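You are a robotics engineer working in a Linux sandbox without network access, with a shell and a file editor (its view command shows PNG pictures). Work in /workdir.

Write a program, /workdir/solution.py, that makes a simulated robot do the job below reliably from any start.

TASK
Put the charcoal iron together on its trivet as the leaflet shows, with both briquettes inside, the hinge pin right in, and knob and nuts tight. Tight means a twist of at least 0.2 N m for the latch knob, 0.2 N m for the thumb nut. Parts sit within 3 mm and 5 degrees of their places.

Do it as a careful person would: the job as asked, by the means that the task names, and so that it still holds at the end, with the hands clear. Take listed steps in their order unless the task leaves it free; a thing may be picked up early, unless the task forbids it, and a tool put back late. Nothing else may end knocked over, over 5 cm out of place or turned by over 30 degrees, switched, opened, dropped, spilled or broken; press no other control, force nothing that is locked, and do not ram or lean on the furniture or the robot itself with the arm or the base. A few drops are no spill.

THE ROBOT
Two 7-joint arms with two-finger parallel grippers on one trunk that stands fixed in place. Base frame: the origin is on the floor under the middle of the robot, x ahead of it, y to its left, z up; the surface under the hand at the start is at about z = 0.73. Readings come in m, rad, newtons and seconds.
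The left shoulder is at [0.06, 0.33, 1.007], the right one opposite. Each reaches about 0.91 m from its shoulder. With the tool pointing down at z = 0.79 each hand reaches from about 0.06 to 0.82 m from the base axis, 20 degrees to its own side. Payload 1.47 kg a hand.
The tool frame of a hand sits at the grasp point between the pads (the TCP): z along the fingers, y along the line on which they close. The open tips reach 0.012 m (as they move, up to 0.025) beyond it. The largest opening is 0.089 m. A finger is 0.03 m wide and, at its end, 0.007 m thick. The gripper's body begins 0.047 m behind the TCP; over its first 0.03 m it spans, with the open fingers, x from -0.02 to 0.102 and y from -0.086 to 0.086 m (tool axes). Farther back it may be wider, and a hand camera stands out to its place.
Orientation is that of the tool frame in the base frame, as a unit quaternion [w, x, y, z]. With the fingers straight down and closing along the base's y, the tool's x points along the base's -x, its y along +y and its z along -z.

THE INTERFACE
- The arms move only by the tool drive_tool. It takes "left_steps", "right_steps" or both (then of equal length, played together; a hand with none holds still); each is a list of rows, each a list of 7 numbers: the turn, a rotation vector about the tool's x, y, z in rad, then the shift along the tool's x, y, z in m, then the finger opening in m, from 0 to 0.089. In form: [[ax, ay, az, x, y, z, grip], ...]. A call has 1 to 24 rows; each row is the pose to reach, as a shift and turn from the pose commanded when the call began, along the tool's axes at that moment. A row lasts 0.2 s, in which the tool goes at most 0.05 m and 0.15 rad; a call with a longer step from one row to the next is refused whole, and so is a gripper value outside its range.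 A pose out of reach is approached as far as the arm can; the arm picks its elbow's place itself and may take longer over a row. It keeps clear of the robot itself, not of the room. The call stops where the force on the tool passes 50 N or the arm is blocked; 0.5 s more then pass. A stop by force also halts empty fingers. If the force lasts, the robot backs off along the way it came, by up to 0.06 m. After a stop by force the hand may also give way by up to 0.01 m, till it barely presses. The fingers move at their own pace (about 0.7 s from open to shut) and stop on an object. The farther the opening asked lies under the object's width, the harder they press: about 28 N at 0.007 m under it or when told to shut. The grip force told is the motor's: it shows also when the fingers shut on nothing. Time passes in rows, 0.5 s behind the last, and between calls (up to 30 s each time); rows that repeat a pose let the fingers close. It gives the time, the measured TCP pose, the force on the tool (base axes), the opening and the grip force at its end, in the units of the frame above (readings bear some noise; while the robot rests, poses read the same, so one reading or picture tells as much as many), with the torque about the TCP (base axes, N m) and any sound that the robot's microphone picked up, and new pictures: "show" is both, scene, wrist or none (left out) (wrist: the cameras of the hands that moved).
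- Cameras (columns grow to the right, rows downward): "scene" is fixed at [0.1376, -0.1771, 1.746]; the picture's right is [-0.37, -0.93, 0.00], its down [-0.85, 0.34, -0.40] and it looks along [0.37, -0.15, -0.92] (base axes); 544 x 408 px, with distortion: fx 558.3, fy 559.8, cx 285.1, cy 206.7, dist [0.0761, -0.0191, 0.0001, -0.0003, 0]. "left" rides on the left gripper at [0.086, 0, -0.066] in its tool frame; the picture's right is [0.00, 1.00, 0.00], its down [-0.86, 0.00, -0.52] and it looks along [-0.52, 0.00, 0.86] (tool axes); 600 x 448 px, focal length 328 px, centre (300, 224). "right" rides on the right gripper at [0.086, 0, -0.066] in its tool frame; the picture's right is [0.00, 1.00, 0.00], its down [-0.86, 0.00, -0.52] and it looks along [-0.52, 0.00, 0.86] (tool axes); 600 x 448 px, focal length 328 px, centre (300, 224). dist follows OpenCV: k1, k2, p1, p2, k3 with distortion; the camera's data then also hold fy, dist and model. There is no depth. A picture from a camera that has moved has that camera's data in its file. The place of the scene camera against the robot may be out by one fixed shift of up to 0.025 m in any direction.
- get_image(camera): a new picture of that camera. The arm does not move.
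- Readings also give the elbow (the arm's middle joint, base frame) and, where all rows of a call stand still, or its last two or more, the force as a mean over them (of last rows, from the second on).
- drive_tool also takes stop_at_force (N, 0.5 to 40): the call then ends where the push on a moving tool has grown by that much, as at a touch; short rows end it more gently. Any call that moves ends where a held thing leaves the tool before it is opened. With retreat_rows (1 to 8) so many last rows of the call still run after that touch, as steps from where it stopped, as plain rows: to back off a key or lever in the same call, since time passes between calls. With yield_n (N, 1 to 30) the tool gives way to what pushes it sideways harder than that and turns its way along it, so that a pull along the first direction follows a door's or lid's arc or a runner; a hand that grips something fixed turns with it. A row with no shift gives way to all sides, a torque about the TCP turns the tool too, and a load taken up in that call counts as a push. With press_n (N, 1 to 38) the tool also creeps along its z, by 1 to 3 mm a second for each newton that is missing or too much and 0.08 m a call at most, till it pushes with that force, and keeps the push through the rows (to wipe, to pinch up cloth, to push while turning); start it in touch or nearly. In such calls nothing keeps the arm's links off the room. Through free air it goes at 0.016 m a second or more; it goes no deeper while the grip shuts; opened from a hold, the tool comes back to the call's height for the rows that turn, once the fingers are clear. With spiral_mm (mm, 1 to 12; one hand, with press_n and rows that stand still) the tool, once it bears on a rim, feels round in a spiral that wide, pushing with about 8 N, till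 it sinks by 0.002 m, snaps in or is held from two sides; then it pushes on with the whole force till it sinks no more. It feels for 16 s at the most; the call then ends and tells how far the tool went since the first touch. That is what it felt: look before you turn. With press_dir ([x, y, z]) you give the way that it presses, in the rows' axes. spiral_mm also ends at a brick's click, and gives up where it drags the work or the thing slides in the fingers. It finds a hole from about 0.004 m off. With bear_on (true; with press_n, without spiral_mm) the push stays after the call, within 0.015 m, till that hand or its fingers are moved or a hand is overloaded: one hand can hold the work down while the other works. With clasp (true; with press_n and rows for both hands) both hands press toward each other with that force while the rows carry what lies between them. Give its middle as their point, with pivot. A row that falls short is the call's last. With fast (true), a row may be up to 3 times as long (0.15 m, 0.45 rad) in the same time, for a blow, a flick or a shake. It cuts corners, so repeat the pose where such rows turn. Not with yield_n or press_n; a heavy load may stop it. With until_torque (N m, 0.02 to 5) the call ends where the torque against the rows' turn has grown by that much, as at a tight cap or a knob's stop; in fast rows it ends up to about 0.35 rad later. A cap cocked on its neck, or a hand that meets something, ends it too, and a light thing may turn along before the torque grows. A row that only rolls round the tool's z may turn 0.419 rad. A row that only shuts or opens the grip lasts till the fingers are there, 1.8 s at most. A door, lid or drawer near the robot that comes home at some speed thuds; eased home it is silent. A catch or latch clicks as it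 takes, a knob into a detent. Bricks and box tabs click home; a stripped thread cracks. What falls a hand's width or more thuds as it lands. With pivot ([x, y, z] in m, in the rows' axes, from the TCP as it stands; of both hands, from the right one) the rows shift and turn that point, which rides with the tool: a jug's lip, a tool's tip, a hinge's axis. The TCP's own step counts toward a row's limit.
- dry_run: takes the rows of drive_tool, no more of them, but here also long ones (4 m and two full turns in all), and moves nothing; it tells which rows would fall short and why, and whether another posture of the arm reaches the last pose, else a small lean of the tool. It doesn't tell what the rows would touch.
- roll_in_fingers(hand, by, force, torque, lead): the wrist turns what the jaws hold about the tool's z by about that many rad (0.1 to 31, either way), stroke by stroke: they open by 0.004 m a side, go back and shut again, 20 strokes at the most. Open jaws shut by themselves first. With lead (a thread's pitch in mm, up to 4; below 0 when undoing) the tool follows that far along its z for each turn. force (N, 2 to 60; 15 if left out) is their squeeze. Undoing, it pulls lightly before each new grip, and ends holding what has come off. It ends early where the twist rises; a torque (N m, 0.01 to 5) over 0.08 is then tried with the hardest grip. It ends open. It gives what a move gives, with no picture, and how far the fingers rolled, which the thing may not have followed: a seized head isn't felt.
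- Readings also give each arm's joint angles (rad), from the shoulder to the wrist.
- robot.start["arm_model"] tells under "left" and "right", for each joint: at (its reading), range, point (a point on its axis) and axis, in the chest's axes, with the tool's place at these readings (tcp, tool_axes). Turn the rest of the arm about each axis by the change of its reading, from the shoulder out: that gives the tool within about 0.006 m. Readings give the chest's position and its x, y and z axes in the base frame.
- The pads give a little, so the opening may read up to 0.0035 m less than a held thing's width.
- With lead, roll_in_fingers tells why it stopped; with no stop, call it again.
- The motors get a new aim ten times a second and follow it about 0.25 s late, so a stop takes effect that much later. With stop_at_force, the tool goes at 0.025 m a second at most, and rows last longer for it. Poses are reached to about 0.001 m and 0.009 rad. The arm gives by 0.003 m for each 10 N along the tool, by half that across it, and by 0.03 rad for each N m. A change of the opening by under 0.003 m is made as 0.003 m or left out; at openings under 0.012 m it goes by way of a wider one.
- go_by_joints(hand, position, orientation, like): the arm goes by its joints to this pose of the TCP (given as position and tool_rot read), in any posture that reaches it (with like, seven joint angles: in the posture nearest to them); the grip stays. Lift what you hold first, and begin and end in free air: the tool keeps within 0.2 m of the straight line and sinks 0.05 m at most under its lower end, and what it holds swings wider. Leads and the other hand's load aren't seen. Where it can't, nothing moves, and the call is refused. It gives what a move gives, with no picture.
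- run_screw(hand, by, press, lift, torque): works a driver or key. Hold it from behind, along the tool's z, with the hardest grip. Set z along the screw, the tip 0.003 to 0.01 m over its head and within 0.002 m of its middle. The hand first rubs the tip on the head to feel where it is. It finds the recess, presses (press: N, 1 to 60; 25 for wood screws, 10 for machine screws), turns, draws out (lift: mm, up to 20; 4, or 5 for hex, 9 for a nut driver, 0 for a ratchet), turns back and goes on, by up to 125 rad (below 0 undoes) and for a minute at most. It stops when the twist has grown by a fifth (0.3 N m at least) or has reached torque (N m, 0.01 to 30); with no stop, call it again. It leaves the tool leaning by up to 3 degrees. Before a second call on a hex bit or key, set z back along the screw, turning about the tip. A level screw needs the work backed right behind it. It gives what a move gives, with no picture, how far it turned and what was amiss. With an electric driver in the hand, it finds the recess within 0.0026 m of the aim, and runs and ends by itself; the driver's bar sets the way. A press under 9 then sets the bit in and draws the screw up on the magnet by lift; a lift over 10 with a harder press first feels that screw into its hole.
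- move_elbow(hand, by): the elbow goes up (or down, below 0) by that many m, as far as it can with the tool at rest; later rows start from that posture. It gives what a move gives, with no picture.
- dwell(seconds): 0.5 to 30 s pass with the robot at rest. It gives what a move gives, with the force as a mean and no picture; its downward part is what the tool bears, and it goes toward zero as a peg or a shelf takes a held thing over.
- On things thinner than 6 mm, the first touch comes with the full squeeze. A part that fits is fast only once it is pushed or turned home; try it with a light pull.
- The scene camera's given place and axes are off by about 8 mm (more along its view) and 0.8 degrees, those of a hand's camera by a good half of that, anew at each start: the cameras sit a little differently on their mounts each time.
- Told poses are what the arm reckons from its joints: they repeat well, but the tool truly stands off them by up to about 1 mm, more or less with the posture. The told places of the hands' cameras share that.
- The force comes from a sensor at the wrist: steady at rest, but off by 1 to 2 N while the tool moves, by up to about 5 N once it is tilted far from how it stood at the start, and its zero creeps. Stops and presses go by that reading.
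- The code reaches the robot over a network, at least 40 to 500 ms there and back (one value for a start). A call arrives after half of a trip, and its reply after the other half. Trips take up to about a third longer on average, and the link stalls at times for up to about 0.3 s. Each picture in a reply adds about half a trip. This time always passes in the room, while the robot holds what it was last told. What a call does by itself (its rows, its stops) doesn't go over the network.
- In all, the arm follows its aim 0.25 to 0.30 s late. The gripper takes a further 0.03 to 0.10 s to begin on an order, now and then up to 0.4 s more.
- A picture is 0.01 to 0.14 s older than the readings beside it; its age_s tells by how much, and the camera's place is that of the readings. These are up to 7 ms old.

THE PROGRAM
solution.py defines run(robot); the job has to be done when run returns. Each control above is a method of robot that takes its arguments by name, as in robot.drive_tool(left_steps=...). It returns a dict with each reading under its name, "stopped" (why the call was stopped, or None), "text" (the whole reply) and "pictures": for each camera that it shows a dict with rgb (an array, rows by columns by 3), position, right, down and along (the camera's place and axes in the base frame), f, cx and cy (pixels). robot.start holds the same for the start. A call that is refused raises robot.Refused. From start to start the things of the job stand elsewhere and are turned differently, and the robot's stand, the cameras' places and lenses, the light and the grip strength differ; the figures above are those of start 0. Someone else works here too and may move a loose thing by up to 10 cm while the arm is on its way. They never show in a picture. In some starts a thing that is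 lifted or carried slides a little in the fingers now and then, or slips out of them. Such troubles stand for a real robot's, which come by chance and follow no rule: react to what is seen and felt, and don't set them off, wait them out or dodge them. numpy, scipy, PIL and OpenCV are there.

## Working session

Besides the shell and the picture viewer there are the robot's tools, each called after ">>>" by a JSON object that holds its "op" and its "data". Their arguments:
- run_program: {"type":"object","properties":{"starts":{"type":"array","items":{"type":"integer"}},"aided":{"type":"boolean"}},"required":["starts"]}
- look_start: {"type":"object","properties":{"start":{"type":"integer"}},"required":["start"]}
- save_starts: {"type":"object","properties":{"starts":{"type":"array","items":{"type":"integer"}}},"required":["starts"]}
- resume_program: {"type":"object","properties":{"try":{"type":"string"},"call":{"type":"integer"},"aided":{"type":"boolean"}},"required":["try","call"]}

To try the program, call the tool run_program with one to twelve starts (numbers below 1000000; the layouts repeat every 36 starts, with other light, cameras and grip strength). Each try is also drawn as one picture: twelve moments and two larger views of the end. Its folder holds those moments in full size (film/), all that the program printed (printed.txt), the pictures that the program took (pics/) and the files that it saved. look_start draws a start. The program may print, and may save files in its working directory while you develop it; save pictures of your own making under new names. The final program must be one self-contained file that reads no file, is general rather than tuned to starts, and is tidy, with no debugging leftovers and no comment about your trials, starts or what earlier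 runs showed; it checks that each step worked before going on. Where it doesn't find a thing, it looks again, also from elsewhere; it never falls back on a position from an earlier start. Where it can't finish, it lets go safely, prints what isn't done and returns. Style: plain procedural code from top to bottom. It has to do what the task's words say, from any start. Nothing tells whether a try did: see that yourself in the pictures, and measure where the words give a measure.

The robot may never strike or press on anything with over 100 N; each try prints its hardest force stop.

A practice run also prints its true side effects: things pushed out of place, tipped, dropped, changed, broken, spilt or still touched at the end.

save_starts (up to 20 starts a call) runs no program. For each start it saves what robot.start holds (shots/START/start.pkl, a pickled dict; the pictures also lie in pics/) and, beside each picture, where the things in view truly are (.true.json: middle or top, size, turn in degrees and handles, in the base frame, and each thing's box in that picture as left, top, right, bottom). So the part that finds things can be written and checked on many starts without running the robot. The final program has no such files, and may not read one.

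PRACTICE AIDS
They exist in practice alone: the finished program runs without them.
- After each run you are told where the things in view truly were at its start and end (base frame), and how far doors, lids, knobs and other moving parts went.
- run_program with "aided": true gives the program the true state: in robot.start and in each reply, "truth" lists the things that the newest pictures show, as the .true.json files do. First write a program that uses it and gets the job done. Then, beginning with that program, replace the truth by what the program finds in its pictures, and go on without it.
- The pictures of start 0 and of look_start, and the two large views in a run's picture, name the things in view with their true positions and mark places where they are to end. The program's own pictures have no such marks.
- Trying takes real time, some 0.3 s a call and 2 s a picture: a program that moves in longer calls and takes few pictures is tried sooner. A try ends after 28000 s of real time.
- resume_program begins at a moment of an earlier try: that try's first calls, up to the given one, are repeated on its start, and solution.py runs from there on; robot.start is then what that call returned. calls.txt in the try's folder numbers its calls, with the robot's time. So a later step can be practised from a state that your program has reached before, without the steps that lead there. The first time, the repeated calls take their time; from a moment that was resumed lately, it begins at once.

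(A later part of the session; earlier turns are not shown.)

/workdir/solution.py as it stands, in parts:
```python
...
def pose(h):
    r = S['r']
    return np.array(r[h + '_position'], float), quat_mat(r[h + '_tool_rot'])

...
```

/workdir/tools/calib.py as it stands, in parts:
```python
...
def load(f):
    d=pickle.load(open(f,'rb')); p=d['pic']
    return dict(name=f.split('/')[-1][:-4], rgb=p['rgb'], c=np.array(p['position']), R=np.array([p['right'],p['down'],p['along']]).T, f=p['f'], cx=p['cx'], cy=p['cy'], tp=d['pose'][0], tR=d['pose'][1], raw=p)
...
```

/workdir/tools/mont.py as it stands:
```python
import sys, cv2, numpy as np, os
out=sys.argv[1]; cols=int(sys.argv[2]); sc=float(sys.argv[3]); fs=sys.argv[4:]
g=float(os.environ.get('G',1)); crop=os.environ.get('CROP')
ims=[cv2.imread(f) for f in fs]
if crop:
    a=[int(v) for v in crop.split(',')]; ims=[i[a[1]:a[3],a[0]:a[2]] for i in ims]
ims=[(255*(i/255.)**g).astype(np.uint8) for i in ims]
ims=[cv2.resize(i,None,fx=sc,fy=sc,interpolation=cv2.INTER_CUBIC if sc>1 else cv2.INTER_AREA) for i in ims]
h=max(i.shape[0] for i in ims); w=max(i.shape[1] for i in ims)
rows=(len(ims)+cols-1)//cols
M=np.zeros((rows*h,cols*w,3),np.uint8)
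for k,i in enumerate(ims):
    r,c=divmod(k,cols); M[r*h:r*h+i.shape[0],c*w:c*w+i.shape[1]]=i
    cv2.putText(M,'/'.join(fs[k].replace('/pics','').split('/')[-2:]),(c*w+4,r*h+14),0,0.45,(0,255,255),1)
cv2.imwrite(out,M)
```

View /workdir/tmp/m.png

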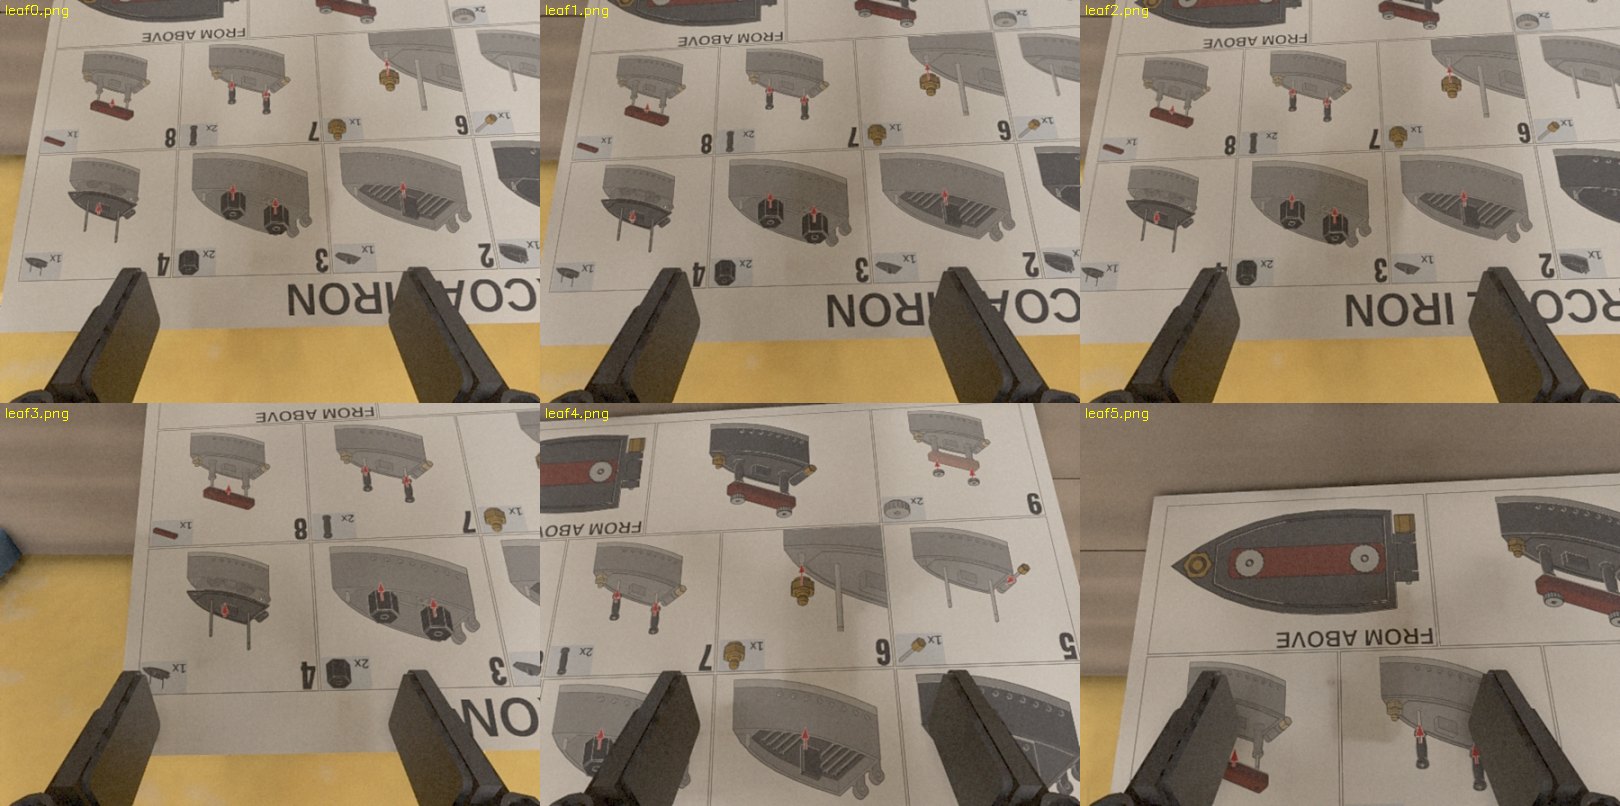

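```bash
cd /workdir; python3 - <<'E'
import cv2,numpy as np
im=cv2.imread('runs/006_start0/leaf3.png')[145:290,355:545][::-1,::-1]
im=cv2.resize(im,None,fx=7,fy=7,interpolation=cv2.INTER_CUBIC).astype(float)
im=np.clip((im-15)/(np.percentile(im,97)-15),0,1)**0.7*255
im=im.astype(np.uint8).copy()
for a in range(0,im.shape[1],100):
    for b in range(0,im.shape[0],100): cv2.drawMarker(im,(a,b),(0,255,255),0,6,1)
cv2.imwrite('tmp/a.png',im)
E
```

```text
(no output)
```

View /workdir/tmp/a.png

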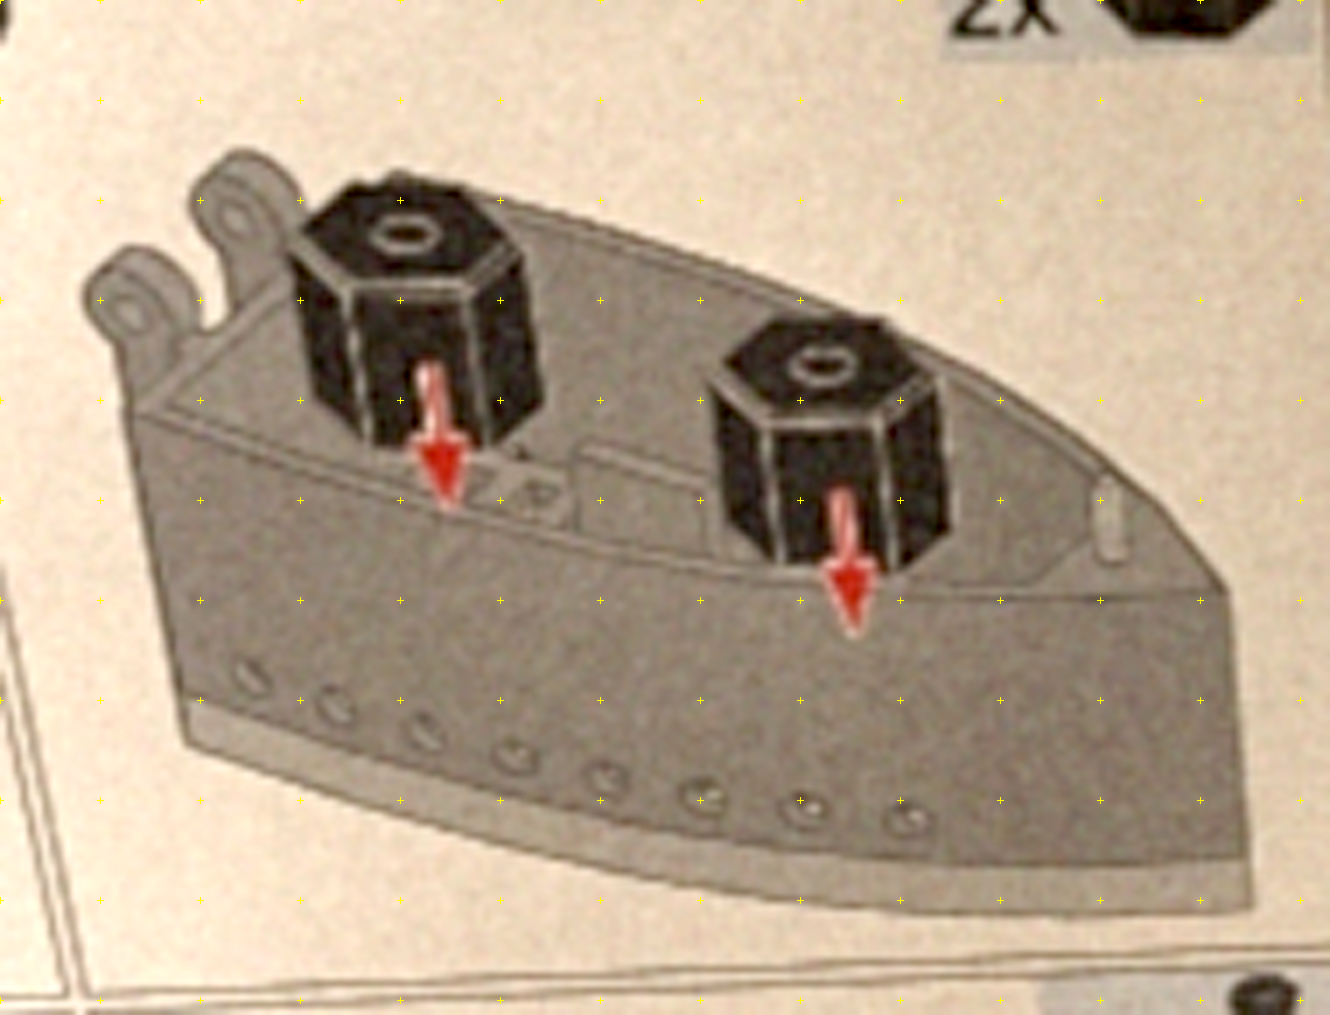

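```bash
cd /workdir; python3 - <<'E'
import numpy as np
from scipy.optimize import least_squares
P=np.array([[0,-45,72.5],[0,-45,0],[0,45,72.5],[196,0,72.5],[196,0,0],[172,0,89],[172,0,72.5],[-10,-23,76.5],[-10,13.2,76.5]])
U=np.array([[125,412],[186,745],[396,172],[1227,592],[1253,908],[1107,482],[1113,556],[128,315],[236,218]],float)
def pr(m,P):
    q=np.c_[P/100,np.ones(len(P))]@np.r_[m,1].reshape(3,4).T; return q[:,:2]/q[:,2:]*500
m=least_squares(lambda m:(pr(m,P)-U).ravel(),[1,0,0,0,0,1,0,0,0,0,0]); print(m.fun.round(0)); m=m.x
for n,u in [('b1',(405,233)),('b2',(823,366)),('tab rear',(580,449)),('tab front',(712,484))]:
    r=least_squares(lambda a:(pr(m,np.array([[a[0],0,a[1]]]))[0]-u),[50,50]).x; print(n,r.round(1))
    if n[0]=='b':
        for c in ([(293,247),(348,288),(465,286),(522,240)] if n=='b1' else [(714,378),(765,423),(880,420),(940,375)]):
            q=least_squares(lambda a:(pr(m,np.array([[a[0],a[1],r[1]-1]]))[0]-c),[50,0]).x-[r[0],0]; print('   ',np.hypot(*q).round(1),np.degrees(np.arctan2(q[1],q[0])).round(0))
E
```

```text
[-2. -3.  0.  0. -1. -2. -1. -0. -0. -0.  0. -0.  1.  1.  2.  2.  1.  2.]
b1 [31.8 95. ]
    18.8 -139.0
    18.9 -90.0
    18.1 -27.0
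    19.0 30.0
b2 [113.7  94.8]
    18.6 -141.0
    20.3 -86.0
    19.7 -27.0
    19.8 28.0
tab rear [60.7 60.3]
tab front [87.2 61.4]
```

```bash
cd /workdir
cat > dev/motion.py <<'E'
import numpy as np
import cv2
from scipy.spatial.transform import Rotation

MM = 0.001
UP = np.array([0.0, 0.0, 1.0])
OPEN = 0.089
STATE = {}


# ---------------------------------------------------------------- geometry

def turn(vector):
    return Rotation.from_rotvec(vector).as_matrix()


def turn_vector(matrix):
    return Rotation.from_matrix(matrix).as_rotvec()


def yawed(degrees):
    return turn(np.radians(degrees) * UP)


def heading(vector):
    return np.degrees(np.arctan2(vector[1], vector[0]))


def wrap(degrees, period=360.0):
    return (degrees + period / 2) % period - period / 2


def pointing_down(yaw, lean=0.0):
    """Tool axes with the camera on the side opposite to yaw; lean swings the fingers toward yaw."""
    return yawed(yaw) @ turn([0, -np.radians(lean), 0]) @ np.diag([-1.0, 1.0, -1.0])


def yaw_of(axes):
    return heading(axes[:, 1]) - 90


def finger_reach(width):
    """How far the finger tips stand beyond the TCP at this opening."""
    return np.sqrt(0.055 ** 2 - (width / 2 - 0.009) ** 2) - 0.030


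# ---------------------------------------------------------------- moving

def call(name, **arguments):
    reply = getattr(STATE['robot'], name)(**arguments)
    STATE['reply'] = reply
    return reply


def tool_pose(hand):
    reply = STATE['reply']
    w, x, y, z = reply[hand + '_tool_rot']
    return np.array(reply[hand + '_position'], float), Rotation.from_quat([x, y, z, w]).as_matrix()


def force(hand):
    return np.array(STATE['reply'][hand + '_contact_force'], float)


def opening(hand):
    return STATE['reply'][hand + '_grip_width']


def track(hand, position, axes):
    """Keep the estimate of the commanded pose, from which all rows count, in step with the readings."""
    seen, seen_axes = tool_pose(hand)
    slip, twist = seen - position, turn_vector(seen_axes @ axes.T)
    lost = STATE['reply']['stopped'] or np.linalg.norm(slip) > 1.5 * MM or np.linalg.norm(twist) > 0.015
    gain = 1.0 if lost else 0.25
    STATE['aim'][hand] = position + gain * slip, turn(gain * twist) @ axes


def drive(hand, poses, grips=None, **options):
    """Go through the poses (position, axes), one row each."""
    grips = grips or [STATE['grip'][hand]] * len(poses)
    for first in range(0, len(poses), 24):
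        origin, frame = STATE['aim'][hand]
        part = list(zip(poses, grips))[first:first + 24]
        rows = [[float(v) for v in (*turn_vector(frame.T @ axes), *(frame.T @ (position - origin)), grip)]
                for (position, axes), grip in part]
        reply = call('drive_tool', **{hand + '_steps': rows}, **options)
        STATE['grip'][hand] = part[-1][1]
        track(hand, *part[-1][0])
        if reply['stopped']:
            break
    return reply


def move(hand, position=None, axes=None, step=0.04, rest=1, **options):
    """Straight move; a short turn goes with it."""
    start, frame = STATE['aim'][hand]
    position = start if position is None else np.asarray(position, float)
    twist = np.zeros(3) if axes is None else turn_vector(axes @ frame.T)
    count = int(max(np.linalg.norm(position - start) / step, np.linalg.norm(twist) / 0.13)) + 1
    shares = [k / count for k in range(1, count + 1)] + [1.0] * rest
    return drive(hand, [(start + s * (position - start), turn(s * twist) @ frame) for s in shares], **options)


def shift(hand, by, **options):
    return move(hand, STATE['aim'][hand][0] + by, **options)


def set_grip(hand, width):
    drive(hand, [STATE['aim'][hand]] * 3, [float(np.clip(width, 0, OPEN))] * 3)
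    return opening(hand)


def joint_pose(hand, angles):
    model = STATE['model'][hand]
    axes, place = np.eye(3), STATE['chest'].copy()
    points, directions = [], []
    for axis, point, change in zip(np.array(model['axis']), np.array(model['point']), angles - np.array(model['at'])):
        points.append(axes @ point + place)
        directions.append(axes @ axis)
        step = turn(axis * change)
        place = place + axes @ (point - step @ point)
        axes = axes @ step
    return axes @ model['tcp'] + place, axes @ np.array(model['tool_axes']).T, np.array(points), np.array(directions)


def shoulder(hand):
    return STATE['chest'] + STATE['model'][hand]['point'][0]


def wrist_roll(hand, position, axes):
    """Degrees by which the last joint stands off the middle of its range."""
    return wrap(yaw_of(axes) - heading(position - shoulder(hand)) - 180)


def posture(hand, position, axes):
    """Elbow-up joint angles for a pose, or None where it is out of reach."""
    model = STATE['model'][hand]
    low, high = np.array(model['range']).T
    base = np.radians(heading(position - shoulder(hand))) * model['axis'][0][2]
    angles = np.array([base, 0.2, 0.0, 1.6, 0.0, 1.4, -np.radians(wrist_roll(hand, position, axes))])
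    for _ in range(60):
        place, frame, points, directions = joint_pose(hand, angles)
        error = np.r_[position - place, 0.3 * turn_vector(axes @ frame.T)]
        if np.linalg.norm(error) < 0.5 * MM:
            return angles
        jacobian = np.vstack([np.cross(directions, place - points).T, 0.3 * directions.T]) * [1, 1, 0.2, 1, 1, 1, 1]
        change = jacobian.T @ np.linalg.solve(jacobian @ jacobian.T + 1e-4 * np.eye(6), error) * [1, 1, 0.2, 1, 1, 1, 1]
        angles = np.clip(angles + change / max(1.0, abs(change).max() / 0.3), low + 0.1, high - 0.1)
    return None


def go_by_posture(hand, position, axes):
    angles = posture(hand, position, axes)
    x, y, z, w = Rotation.from_matrix(axes).as_quat()
    call('go_by_joints', hand=hand, position=[float(v) for v in position], orientation=[float(v) for v in (w, x, y, z)],
         like=[float(v) for v in angles])
    track(hand, position, axes)


def glide(hand, position, axes, step=0.045, **options):
    """Straight move on which the wrist rolls the way that its range allows."""
    start, frame = STATE['aim'][hand]
    swing = wrap(heading(position - shoulder(hand)) - heading(start - shoulder(hand)))
    swing += wrist_roll(hand, position, axes) - wrist_roll(hand, start, frame)
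    lean = turn_vector(yawed(-swing) @ axes @ frame.T)
    count = int(max(np.linalg.norm(position - start) / step, (np.radians(abs(swing)) + np.linalg.norm(lean)) / 0.14)) + 1
    shares = [k / count for k in range(1, count + 1)] + [1.0]
    return drive(hand, [(start + s * (position - start), yawed(s * swing) @ turn(s * lean) @ frame) for s in shares], **options)


def begin(robot):
    STATE.update(robot=robot, reply=robot.start, model=robot.start['arm_model'], chest=np.array(robot.start['chest position']))
    STATE['aim'] = {hand: tool_pose(hand) for hand in ('left', 'right')}
    STATE['grip'] = {hand: OPEN for hand in ('left', 'right')}
E
cat > dev/dbg.py <<'E'

import pickle
H = 'right'
def say(tag, hand=None):
    hand = hand or H
    r = STATE['reply']; p, R = tool_pose(hand)
    extra = [l for l in r['text'].split('\n') if not l.startswith(('time', 'left', 'right', 'chest', 'pictures', 'truth'))]
    print('%-14s t%.0f' % (tag, r['time']), (p * 1000).round(1), 'yaw %.1f' % wrap(yaw_of(R)), 'F', r[hand + '_contact_force'], 'T', r[hand + '_ft_torque'], 'w', r[hand + '_grip_width'], r[hand + '_gripper_force'], ' | '.join(extra)[:400])

def snap(name, cam=None):
    cam = cam or H
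    r = call('get_image', camera=cam)
    pic = r['pictures'][cam]
    pickle.dump({'pic': pic, 'pose': tool_pose(cam) if cam != 'scene' else None, 'truth': r.get('truth'), 'w': opening(H)}, open(name + '.pkl', 'wb'))
    cv2.imwrite(name + '.png', pic['rgb'][:, :, ::-1])
    note(r)

TRUTH = {}
def note(r):
    names = {}
    for t in r.get('truth') or []:
        names.setdefault(t['name'], []).append(t)
    TRUTH.update(names)

def tell(*names):
    for n in names:
        for t in TRUTH.get(n, []): print('    true', n, t['centre'], t['yaw'], t['tilt'], t['foot_top_z'])

def dbg_begin(robot):
    if 'arm_model' not in robot.start:
        robot.start['arm_model'] = pickle.load(open('/workdir/shots/0/start.pkl', 'rb'))['arm_model']
    begin(robot); note(robot.start)
    for h in ('left', 'right'):
        if robot.start[h + '_gripper_force'] > 5: STATE['grip'][h] = 0.0
        else: STATE['grip'][h] = min(OPEN, robot.start[h + '_grip_width'])
E
cat > dev/a1.py <<'E'

BODY = np.array([0.460, -0.293 + 0.0885, 0.747]); BR = yawed(-90)
def body(x, y, z): return BODY + BR @ (np.array([x, y, z]) * MM)
def best_yaw(p, yaw, period, p2=None, dyaw=0):
    c = [yaw + k * period for k in range(int(360 / period))]
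    return min(c, key=lambda a: max(abs(wrist_roll(H, p, pointing_down(a))), abs(wrist_roll(H, p2, pointing_down(a + dyaw))) if p2 is not None else 0))
def over(p, R, z=0.93):
    a = STATE['aim'][H][0]
    if a[2] < z: move(H, [a[0], a[1], z])
    glide(H, np.array([p[0], p[1], z]), R)

def pick(tip, yaw, width, slack=0.02, z=0.93):
    p = np.array(tip) + UP * finger_reach(width)
    set_grip(H, width + slack)
    over(p, pointing_down(yaw), z)
    move(H, p + UP * 0.04)
    move(H, p, stop_at_force=4); say('down')
    set_grip(H, 0); say('grip')
    shift(H, UP * 0.03, step=0.015); say('lifted')
    return p

def run(robot):
    dbg_begin(robot)
    move('left', [0.35, 0.35, 1.05])
    go_by_posture(H, np.array([0.45, -0.3, 1.0]), pointing_down(180)); say('start')
    g = TRUTH['fire grate'][0]
    tab = np.array(g['centre']) + yawed(g['yaw']) @ [-0.007, 0, 0]; tab[2] = 0.730 + 0.026
    d = wrap(-90 - g['yaw'])
    yaw = best_yaw(tab, g['yaw'], 180, body(74, 0, 0), d)
    pick(tab, yaw, 0.006); snap('g_held')
    p = body(74, 0, 12.5 + 26) + UP * finger_reach(0.006)
    over(p, pointing_down(yaw + d))
    move(H, p + UP * 0.07); snap('g_over'); tell('fire grate'); say('over')
    move(H, p - UP * 0.004, stop_at_force=5); say('touch'); print(p)
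    set_grip(H, 0.016); say('open')
    shift(H, UP * 0.08); snap('g_done'); tell('fire grate')
    for b, x in zip(list(pickle.load(open('/workdir/shots/0/pics/x.pkl', 'rb'))), (32, 114)):
        c = np.array(b['centre']); c[2] = 0.766 - 0.015
        yaw = best_yaw(c, b['yaw'] + 90, 60)
        R = pointing_down(yaw)
        pick(c + R[:, 0] * 0.003, yaw, 0.035)
        R = pointing_down(120)
        p = body(x, 0, 60.5 - 15) + UP * finger_reach(0.035) + R[:, 0] * 0.003
        over(p, R)
        move(H, p + UP * 0.06); snap('b_over%d' % x); say('over')
        move(H, p - UP * 0.004, stop_at_force=4); say('touch'); print(p)
        set_grip(H, 0.039); say('open')
        shift(H, UP * 0.08); snap('b_done%d' % x); tell('charcoal briquette')
    g = {'centre': [0.591, -0.316, 0.783], 'yaw': 87}
    tab = np.array(g['centre']) + yawed(g['yaw']) @ [-0.0125, 0, 0]; tab[2] = 0.730 + 0.014
    d = wrap(-90 - g['yaw'])
    yaw = best_yaw(tab, g['yaw'], 180, body(76, 0, 0), d)
    set_grip(H, 0.035)
    pick(tab, yaw, 0.012); snap('l_held'); snap('l_scene', 'scene')
    p = body(76, 0, 72.5 - 5 + 14) + UP * finger_reach(0.012)
    over(p, pointing_down(yaw + d))
    move(H, p + UP * 0.025); snap('l_over'); tell('iron lid'); say('over')
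    move(H, p - UP * 0.004, stop_at_force=8); say('touch'); print(p)
    snap('l_touch'); tell('iron lid')
E
python3 - <<'E'
import json,pickle
t=json.load(open('/workdir/shots/0/pics/000_scene.true.json'))['things']
pickle.dump([a for a in t if 'briq' in a['name']],open('/workdir/shots/0/pics/x.pkl','wb'))
E
cat dev/motion.py dev/dbg.py dev/a1.py > solution.py
```

```text
(no output)
```

>>> {"op": "run_program", "data": {"starts": [0], "aided": true}}

```text
start 0: the program crashed; ended at 20 s after 9 calls; force stops 0; side effects: ci grate is still touched; picture: runs/008_start0/film.png
truly, at the start (base frame, m): fire grate middle [0.538, -0.069, 0.754], turned 160.0 degrees; charcoal briquette middle [0.38, -0.081, 0.748], turned -132.0 degrees; charcoal briquette middle [0.334, -0.291, 0.748], turned 91.0 degrees; iron lid middle [0.591, -0.316, 0.783], turned 87.0 degrees; hinge pin middle [0.488, -0.57, 0.746], turned -90.0 degrees; handle pillar middle [0.383, -0.324, 0.758], turned 15.0 degrees; handle pillar middle [0.345, -0.422, 0.758], turned 32.0 degrees; wooden handle middle [0.314, -0.525, 0.743], turned 111.0 degrees; latch knob middle [0.579, -0.607, 0.745], turned -10.0 degrees; thumb nut middle [0.607, -0.468, 0.737], turned 101.0 degrees; thumb nut middle [0.625, -0.519, 0.737], turned 146.0 degrees; charcoal iron body middle [0.46, -0.293, 0.791], turned -90.0 degrees; pressure screw middle [0.505, 0.065, 0.767], turned -90.0 degrees; wing nut middle [0.435, 0.095, 0.749], turned -90.0 degrees; spacer tube middle [0.58, 0.05, 0.764], turned -90.0 degrees; crank middle [0.322, 0.13, 0.741], turned 0.0 degrees
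truly, at the end (base frame, m): fire grate middle [0.538, -0.069, 0.784], turned 160.0 degrees; charcoal briquette middle [0.38, -0.081, 0.748], turned -132.0 degrees; charcoal briquette middle [0.334, -0.291, 0.748], turned 91.0 degrees; iron lid middle [0.591, -0.316, 0.783], turned 87.0 degrees; hinge pin middle [0.488, -0.57, 0.746], turned -90.0 degrees; handle pillar middle [0.383, -0.324, 0.758], turned 15.0 degrees; wooden handle middle [0.314, -0.525, 0.743], turned 111.0 degrees; latch knob middle [0.579, -0.607, 0.745], turned -10.0 degrees; thumb nut middle [0.607, -0.468, 0.737], turned 101.0 degrees; thumb nut middle [0.625, -0.519, 0.737], turned 146.0 degrees; spacer tube middle [0.58, 0.05, 0.764], turned -90.0 degrees; pressure screw middle [0.505, 0.065, 0.767], turned -90.0 degrees; spacer tube middle [0.58, 0.1, 0.764], turned -90.0 degrees; wing nut middle [0.435, 0.095, 0.749], turned -90.0 degrees; thick washer middle [0.515, 0.135, 0.749], turned -90.0 degrees; coil spring middle [0.58, 0.15, 0.753], turned -90.0 degrees
start          t6 [ 449.9 -299.5  999.7] yaw -179.7 F [-0.2, -0.2, 0.1] T [0.03, -0.03, 0.0] w 0.0889 0.1 
down           t16 [545.1 -70.1 781.3] yaw 159.8 F [0.1, 0.1, 0.1] T [-0.02, 0.02, 0.0] w 0.0255 0.2 
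grip           t18 [545.1 -70.1 781.1] yaw 159.8 F [-0.3, -0.3, -0.2] T [-0.02, -0.12, 0.0] w 0.0059 27.4 
lifted         t19 [544.8 -70.5 810.8] yaw 159.8 F [0.2, -0.2, -3.2] T [0.02, 0.03, 0.0] w 0.0059 27.1 
Traceback (most recent call last):
  File "solution.py", line 239, in run
    pick(tab, yaw, 0.006); snap('g_held')
                           ~~~~^^^^^^^^^^
  File "solution.py", line 188, in snap
    pickle.dump({'pic': pic, 'pose': tool_pose(cam) if cam != 'scene' else None, 'truth': r.get('truth'), 'w': opening(H)}, open(name + '.pkl', 'wb'))
                                     ~~~~~~~~~^^^^^
  File "solution.py", line 57, in tool_pose
    w, x, y, z = reply[hand + '_tool_rot']
                 ~~~~~^^^^^^^^^^^^^^^^^^^^
KeyError: 'right_tool_rot'
```

```bash
cd /workdir; sed -i "s/    r = call('get_image', camera=cam)/    r = STATE['robot'].get_image(camera=cam)/" dev/dbg.py; cat dev/motion.py dev/dbg.py dev/a1.py > solution.py
```

```text
(no output)
```

>>> {"op": "run_program", "data": {"starts": [0], "aided": true}}

```text
start 0: the program ran to its end; ended at 109 s after 63 calls; force stops 0; side effects: ci lid is still touched; picture: runs/009_start0/film.png
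truly, at the start (base frame, m): fire grate middle [0.538, -0.069, 0.754], turned 160.0 degrees; charcoal briquette middle [0.38, -0.081, 0.748], turned -132.0 degrees; charcoal briquette middle [0.334, -0.291, 0.748], turned 91.0 degrees; iron lid middle [0.591, -0.316, 0.783], turned 87.0 degrees; hinge pin middle [0.488, -0.57, 0.746], turned -90.0 degrees; handle pillar middle [0.383, -0.324, 0.758], turned 15.0 degrees; handle pillar middle [0.345, -0.422, 0.758], turned 32.0 degrees; wooden handle middle [0.314, -0.525, 0.743], turned 111.0 degrees; latch knob middle [0.579, -0.607, 0.745], turned -10.0 degrees; thumb nut middle [0.607, -0.468, 0.737], turned 101.0 degrees; thumb nut middle [0.625, -0.519, 0.737], turned 146.0 degrees; charcoal iron body middle [0.46, -0.293, 0.791], turned -90.0 degrees; pressure screw middle [0.505, 0.065, 0.767], turned -90.0 degrees; wing nut middle [0.435, 0.095, 0.749], turned -90.0 degrees; spacer tube middle [0.58, 0.05, 0.764], turned -90.0 degrees; crank middle [0.322, 0.13, 0.741], turned 0.0 degrees
truly, at the end (base frame, m): fire grate middle [0.461, -0.286, 0.783], turned -90.0 degrees; charcoal briquette middle [0.461, -0.238, 0.788], turned 150.0 degrees; charcoal briquette middle [0.461, -0.32, 0.788], turned 30.0 degrees; iron lid middle [0.46, -0.294, 0.883], turned -90.0 degrees; hinge pin middle [0.488, -0.57, 0.746], turned -90.0 degrees; handle pillar middle [0.383, -0.324, 0.758], turned 15.0 degrees; handle pillar middle [0.345, -0.422, 0.758], turned 32.0 degrees; wooden handle middle [0.314, -0.525, 0.743], turned 111.0 degrees; latch knob middle [0.579, -0.607, 0.745], turned -10.0 degrees; thumb nut middle [0.607, -0.468, 0.737], turned 101.0 degrees; thumb nut middle [0.625, -0.519, 0.737],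 turned 146.0 degrees; charcoal iron body middle [0.46, -0.293, 0.791], turned -90.0 degrees; lower roller middle [0.404, 0.426, 0.759], turned -180.0 degrees; wing nut middle [0.435, 0.18, 0.749], turned -90.0 degrees; pressure screw middle [0.505, 0.065, 0.767], turned -90.0 degrees; leaflet middle [0.809, -0.156, 0.863], turned -87.0 degrees
        t51 [ 461.  -238.9  876.2] yaw 120.3 F [-0.2, 0.0, -0.6] T [0.01, -0.03, 0.0] w 0.0343 27.9 
touch          t55 [ 461.8 -239.2  814.8] yaw 120.3 F [-0.1, 0.0, 0.0] T [0.0, -0.03, 0.0] w 0.0343 28.0 stopped in row 3 (right hand): the force on the tool changed by as much as was asked; the commanded pose now lies on the row's line, as far along as the tool got
[ 0.4615     -0.23909808  0.81683921]
open           t57 [ 461.8 -239.2  814.9] yaw 120.3 F [0.0, 0.1, -0.1] T [-0.02, 0.01, 0.0] w 0.0385 0.0 
    true charcoal briquette [0.461, -0.238, 0.788] 150.0 0 [0.77, 0.806]
    true charcoal briquette [0.334, -0.291, 0.748] 91.0 0 [0.73, 0.766]
down           t68 [ 336.4 -290.7  775.2] yaw -179.1 F [-0.1, 0.0, 0.1] T [-0.01, -0.02, 0.0] w 0.0543 0.1 
grip           t70 [ 336.5 -290.7  775.3] yaw -179.1 F [-0.2, 0.0, 0.0] T [0.0, -0.03, 0.01] w 0.0343 27.6 
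lifted         t71 [ 336.6 -291.   805.2] yaw -179.1 F [0.1, 0.2, -0.6] T [-0.03, 0.01, 0.0] w 0.0343 27.1 
over           t77 [ 461.5 -320.9  876.3] yaw 120.0 F [0.0, 0.2, -0.2] T [-0.03, 0.0, 0.0] w 0.0343 27.7 
touch          t81 [ 462.2 -321.1  815.2] yaw 120.0 F [-0.3, 0.0, 0.1] T [0.0, -0.01, 0.0] w 0.0343 27.4 stopped in row 3 (right hand): the force on the tool changed by as much as was asked; the commanded pose now lies on the row's line, as far along as the tool got
[ 0.4615     -0.32109808  0.81683921]
open           t82 [ 462.4 -321.1  815.3] yaw 120.0 F [-0.1, 0.2, -0.2] T [-0.04, -0.02, 0.0] w 0.0385 0.0 
    true charcoal briquette [0.461, -0.238, 0.788] 150.0 0 [0.77, 0.806]
    true charcoal briquette [0.461, -0.32, 0.788] 30.0 0 [0.77, 0.806]
down           t94 [ 590.6 -328.5  768.3] yaw 87.2 F [0.1, 0.1, -0.1] T [-0.02, 0.02, 0.01] w 0.0317 0.1 
grip           t96 [ 590.6 -328.5  768.5] yaw 87.2 F [0.0, -0.1, -0.2] T [0.01, 0.03, -0.01] w 0.0121 28.0 
lifted         t97 [ 590.2 -328.3  798.3] yaw 87.2 F [0.0, 0.0, -6.7] T [-0.01, 0.0, 0.0] w 0.0121 28.3 
    true iron lid [0.46, -0.294, 0.893] -90.0 0 [0.84, 0.947]
over           t107 [ 460.2 -280.3  878.9] yaw -90.2 F [0.0, 0.0, -6.7] T [0.0, 0.0, 0.0] w 0.0121 27.2 
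touch          t109 [ 460.5 -280.8  868. ] yaw -90.3 F [0.2, -0.4, -6.0] T [0.03, 0.02, 0.0] w 0.0121 28.1 stopped in row 1 (right hand): the force on the tool changed by as much as was asked; the commanded pose now lies on the row's line, as far along as the tool got
[ 0.46       -0.2805      0.85341812]
    true iron lid [0.46, -0.294, 0.883] -90.0 0 [0.829, 0.936]
```

```bash
cd /workdir; cat runs/009_start0/printed.txt; tail -3 runs/009_start0/calls.txt; cd runs/009_start0;  G=0.6 python3 ../../tools/mont.py ../../tmp/m.png 3 0.9 g_held.png g_over.png g_done.png b_over32.png b_done114.png l_held.png l_scene.png l_over.png l_touch.png
```

```text
start          t6 [ 450.1 -299.8  999.7] yaw -180.0 F [-0.1, -0.2, -0.1] T [0.03, -0.01, 0.0] w 0.0889 0.1 
down           t15 [544.7 -71.4 780.8] yaw 159.9 F [0.2, -0.1, -0.1] T [0.01, 0.03, 0.0] w 0.0255 0.1 
grip           t16 [544.6 -71.5 780.9] yaw 159.9 F [0.0, -0.3, 0.1] T [-0.06, -0.16, -0.03] w 0.0059 27.7 
lifted         t18 [544.9 -71.9 810.7] yaw 159.9 F [0.0, -0.1, -3.4] T [0.01, 0.0, -0.01] w 0.0059 27.5 
    true fire grate [0.46, -0.286, 0.853] -90.0 0 [0.829, 0.877]
over           t25 [ 460.  -278.5  879.8] yaw -90.2 F [0.1, -0.1, -3.1] T [0.01, 0.02, 0.0] w 0.0059 27.5 
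touch          t29 [ 460.6 -278.   809.9] yaw -90.3 F [-0.3, -0.2, -2.7] T [0.07, -0.04, 0.01] w 0.0059 27.2 stopped in row 3 (right hand): the force on the tool changed by as much as was asked; the commanded pose now lies on the row's line, as far along as the tool got
[ 0.46       -0.2785      0.81017175]
open           t30 [ 460.7 -278.   809.8] yaw -90.2 F [-0.2, -0.2, 0.0] T [0.03, -0.03, 0.0] w 0.0161 0.2 
    true fire grate [0.461, -0.286, 0.783] -90.0 0 [0.759, 0.807]
down           t42 [382.1 -80.  775. ] yaw -162.1 F [0.1, 0.0, 0.2] T [-0.01, 0.02, 0.0] w 0.0548 0.0 
grip           t44 [382.2 -80.1 775.1] yaw -162.1 F [-0.2, 0.2, 0.1] T [-0.01, -0.01, -0.01] w 0.0343 27.8 
lifted         t45 [383.  -80.5 805.6] yaw -162.1 F [-0.1, -0.1, -0.5] T [0.01, -0.01, -0.01] w 0.0343 28.3 
over           t51 [ 461.  -238.9  876.2] yaw 120.3 F [-0.2, 0.0, -0.6] T [0.01, -0.03, 0.0] w 0.0343 27.9 
touch          t55 [ 461.8 -239.2  814.8] yaw 120.3 F [-0.1, 0.0, 0.0] T [0.0, -0.03, 0.0] w 0.0343 28.0 stopped in row 3 (right hand): the force on the tool changed by as much as was asked; the commanded pose now lies on the row's line, as far along as the tool got
[ 0.4615     -0.23909808  0.81683921]
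open           t57 [ 461.8 -239.2  814.9] yaw 120.3 F [0.0, 0.1, -0.1] T [-0.02, 0.01, 0.0] w 0.0385 0.0 
    true charcoal briquette [0.461, -0.238, 0.788] 150.0 0 [0.77, 0.806]
    true charcoal briquette [0.334, -0.291, 0.748] 91.0 0 [0.73, 0.766]
down           t68 [ 336.4 -290.7  775.2] yaw -179.1 F [-0.1, 0.0, 0.1] T [-0.01, -0.02, 0.0] w 0.0543 0.1 
grip           t70 [ 336.5 -290.7  775.3] yaw -179.1 F [-0.2, 0.0, 0.0] T [0.0, -0.03, 0.01] w 0.0343 27.6 
lifted         t71 [ 336.6 -291.   805.2] yaw -179.1 F [0.1, 0.2, -0.6] T [-0.03, 0.01, 0.0] w 0.0343 27.1 
over           t77 [ 461.5 -320.9  876.3] yaw 120.0 F [0.0, 0.2, -0.2] T [-0.03, 0.0, 0.0] w 0.0343 27.7 
touch          t81 [ 462.2 -321.1  815.2] yaw 120.0 F [-0.3, 0.0, 0.1] T [0.0, -0.01, 0.0] w 0.0343 27.4 stopped in row 3 (right hand): the force on the tool changed by as much as was asked; the commanded pose now lies on the row's line, as far along as the tool got
[ 0.4615     -0.32109808  0.81683921]
open           t82 [ 462.4 -321.1  815.3] yaw 120.0 F [-0.1, 0.2, -0.2] T [-0.04, -0.02, 0.0] w 0.0385 0.0 
    true charcoal briquette [0.461, -0.238, 0.788] 150.0 0 [0.77, 0.806]
    true charcoal briquette [0.461, -0.32, 0.788] 30.0 0 [0.77, 0.806]
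down           t94 [ 590.6 -328.5  768.3] yaw 87.2 F [0.1, 0.1, -0.1] T [-0.02, 0.02, 0.01] w 0.0317 0.1 
grip           t96 [ 590.6 -328.5  768.5] yaw 87.2 F [0.0, -0.1, -0.2] T [0.01, 0.03, -0.01] w 0.0121 28.0 
lifted         t97 [ 590.2 -328.3  798.3] yaw 87.2 F [0.0, 0.0, -6.7] T [-0.01, 0.0, 0.0] w 0.0121 28.3 
    true iron lid [0.46, -0.294, 0.893] -90.0 0 [0.84, 0.947]
over           t107 [ 460.2 -280.3  878.9] yaw -90.2 F [0.0, 0.0, -6.7] T [0.0, 0.0, 0.0] w 0.0121 27.2 
touch          t109 [ 460.5 -280.8  868. ] yaw -90.3 F [0.2, -0.4, -6.0] T [0.03, 0.02, 0.0] w 0.0121 28.1 stopped in row 1 (right hand): the force on the tool changed by as much as was asked; the commanded pose now lies on the row's line, as far along as the tool got
[ 0.46       -0.2805      0.85341812]
    true iron lid [0.46, -0.294, 0.883] -90.0 0 [0.829, 0.936]
61 106.9 s get_image
62 108.6 s drive_tool
63 108.8 s get_image
```

View /workdir/tmp/m.png

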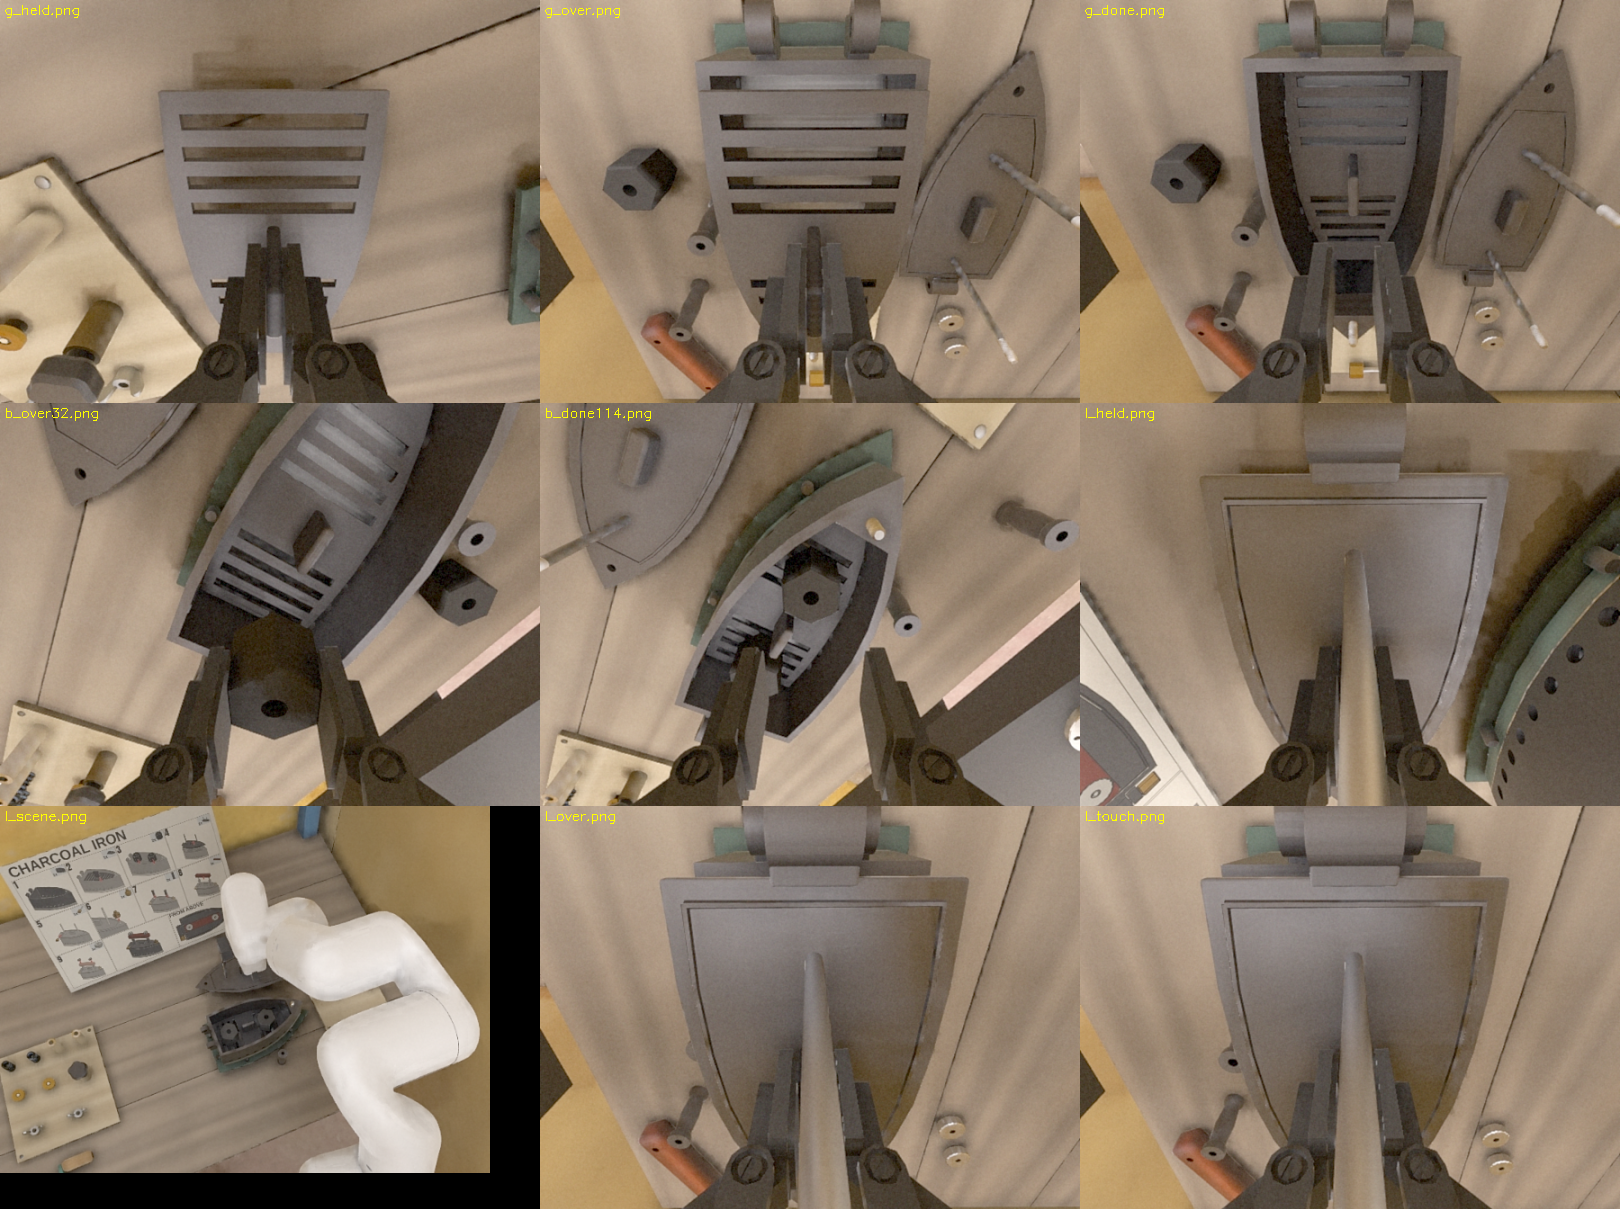

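```bash
cd /workdir; sed -n '1,/^def run/p' dev/a1.py | head -n -1 > dev/ah.py; cat > dev/a2.py <<'E'
def still(n=3, **kw):
    return drive(H, [STATE['aim'][H]] * n, **kw)
def run(robot):
    dbg_begin(robot)
    still(3, press_n=10, spiral_mm=3); say('spiral')
    snap('l1'); tell('iron lid', 'charcoal iron body')
    still(10, press_n=10); say('press')
    snap('l2'); tell('iron lid', 'charcoal iron body')
    set_grip(H, 0.03); say('open')
    shift(H, UP * 0.09); snap('l3'); tell('iron lid', 'charcoal iron body')
    head = np.array([0.488 - 0.0235, -0.570, 0.7405])
    R = pointing_down(180)
    pick(head + [-0.008, 0, 0], 180, 0.017, z=0.97); snap('p_held'); tell('hinge pin')
    tipoff = np.array([0.0325 + 0.0235 + 0.008, 0, 0.0055 - finger_reach(0.017)])
    hole = body(-10, -23, 76.5)
    over(hole - tipoff - [0.006, 0, 0], R, 0.97)
    move(H, hole - tipoff - [0.006, 0, 0]); say('before'); snap('p_before'); tell('hinge pin', 'iron lid')
    move(H, hole - tipoff + [0.030, 0, 0], stop_at_force=6); say('in'); snap('p_in'); tell('hinge pin', 'iron lid')
E
cat dev/motion.py dev/dbg.py dev/ah.py dev/a2.py > solution.py
```

```text
(no output)
```

>>> {"op": "resume_program", "data": {"try": "runs/009_start0", "call": 62, "aided": true}}

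```text
start 0: the program ran to its end; ended at 145 s after 21 calls; force stops 0; side effects: ci pin is still touched; picture: runs/010_start0/film.png
truly, at the start (base frame, m): fire grate middle [0.538, -0.069, 0.754], turned 160.0 degrees; charcoal briquette middle [0.38, -0.081, 0.748], turned -132.0 degrees; charcoal briquette middle [0.334, -0.291, 0.748], turned 91.0 degrees; iron lid middle [0.591, -0.316, 0.783], turned 87.0 degrees; hinge pin middle [0.488, -0.57, 0.746], turned -90.0 degrees; handle pillar middle [0.383, -0.324, 0.758], turned 15.0 degrees; handle pillar middle [0.345, -0.422, 0.758], turned 32.0 degrees; wooden handle middle [0.314, -0.525, 0.743], turned 111.0 degrees; latch knob middle [0.579, -0.607, 0.745], turned -10.0 degrees; thumb nut middle [0.607, -0.468, 0.737], turned 101.0 degrees; thumb nut middle [0.625, -0.519, 0.737], turned 146.0 degrees; charcoal iron body middle [0.46, -0.293, 0.791], turned -90.0 degrees; pressure screw middle [0.505, 0.065, 0.767], turned -90.0 degrees; wing nut middle [0.435, 0.095, 0.749], turned -90.0 degrees; spacer tube middle [0.58, 0.05, 0.764], turned -90.0 degrees; crank middle [0.322, 0.13, 0.741], turned 0.0 degrees
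truly, at the end (base frame, m): fire grate middle [0.462, -0.286, 0.783], turned -91.0 degrees; charcoal briquette middle [0.462, -0.238, 0.788], turned 150.0 degrees; charcoal briquette middle [0.461, -0.32, 0.788], turned 29.0 degrees; iron lid middle [0.461, -0.291, 0.875], turned -91.0 degrees; hinge pin middle [0.416, -0.194, 0.823], turned -90.0 degrees; handle pillar middle [0.383, -0.324, 0.758], turned 15.0 degrees; handle pillar middle [0.345, -0.422, 0.758], turned 32.0 degrees; wooden handle middle [0.314, -0.525, 0.743], turned 111.0 degrees; latch knob middle [0.579, -0.607, 0.745], turned -10.0 degrees; thumb nut middle [0.607, -0.468, 0.737], turned 101.0 degrees; thumb nut middle [0.625, -0.519, 0.737], turned 146.0 degrees; charcoal iron body middle [0.461, -0.293, 0.791], turned -91.0 degrees; pressure screw middle [0.505, 0.065, 0.767], turned -90.0 degrees; lower roller middle [0.404, 0.426, 0.759], turned -180.0 degrees; wing nut middle [0.435, 0.095, 0.749], turned -90.0 degrees; spacer tube middle [0.58, 0.05, 0.764], turned -90.0 degrees
spiral         t114 [ 459.9 -279.7  859.2] yaw -90.4 F [0.0, 0.8, -5.0] T [0.1, 0.05, 0.02] w 0.0121 27.4 the right tool went since the first touch: [-0.0013, 0.0008, -0.0088] | stopped in row 3 (right hand): it sank and bears again, or is held from two sides; the commanded pose is now the measured one
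    true iron lid [0.46, -0.291, 0.875] -90.0 6 [0.811, 0.939]
    true charcoal iron body [0.46, -0.293, 0.791] -90.0 0 [0.747, 0.836]
press          t117 [ 460.8 -280.1  859.1] yaw -90.2 F [-3.7, -0.2, 2.7] T [-0.08, 0.15, 0.02] w 0.0121 27.2 
    true iron lid [0.461, -0.291, 0.875] -90.0 6 [0.811, 0.938]
    true charcoal iron body [0.46, -0.293, 0.791] -90.0 0 [0.747, 0.836]
open           t120 [ 460.5 -280.2  859. ] yaw -90.4 F [0.2, -0.1, 0.0] T [0.0, 0.03, 0.0] w 0.0297 0.0 
    true iron lid [0.461, -0.291, 0.875] -90.0 6 [0.811, 0.938]
    true charcoal iron body [0.46, -0.293, 0.791] -90.0 0 [0.747, 0.836]
down           t132 [ 456.4 -569.9  765.8] yaw -179.8 F [0.0, -0.1, -0.5] T [0.01, -0.01, 0.0] w 0.0367 0.0 
grip           t134 [ 456.4 -569.9  765.8] yaw -179.8 F [-0.2, -0.1, -0.3] T [-0.01, -0.03, -0.01] w 0.018 27.7 
lifted         t135 [ 456.5 -569.7  795.7] yaw -179.8 F [0.0, 0.0, -0.8] T [0.01, 0.02, -0.01] w 0.018 27.7 
    true hinge pin [0.488, -0.57, 0.776] -90.0 90 [0.768, 0.784]
before         t142 [ 366.4 -193.9  843.5] yaw -179.9 F [0.1, -0.1, -0.8] T [0.01, 0.03, 0.0] w 0.018 27.8 
    true hinge pin [0.398, -0.194, 0.823] -90.0 90 [0.815, 0.831]
    true iron lid [0.461, -0.291, 0.875] -90.0 6 [0.811, 0.938]
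in             t144 [ 384.8 -193.9  842.7] yaw 180.0 F [-0.3, 1.4, -1.0] T [0.05, 0.06, 0.08] w 0.018 28.0 stopped in row 1 (right hand): the force on the tool changed by as much as was asked; the commanded pose now lies on the row's line, as far along as the tool got
    true hinge pin [0.416, -0.194, 0.823] -90.0 90 [0.815, 0.831]
    true iron lid [0.461, -0.291, 0.875] -91.0 6 [0.811, 0.938]
```

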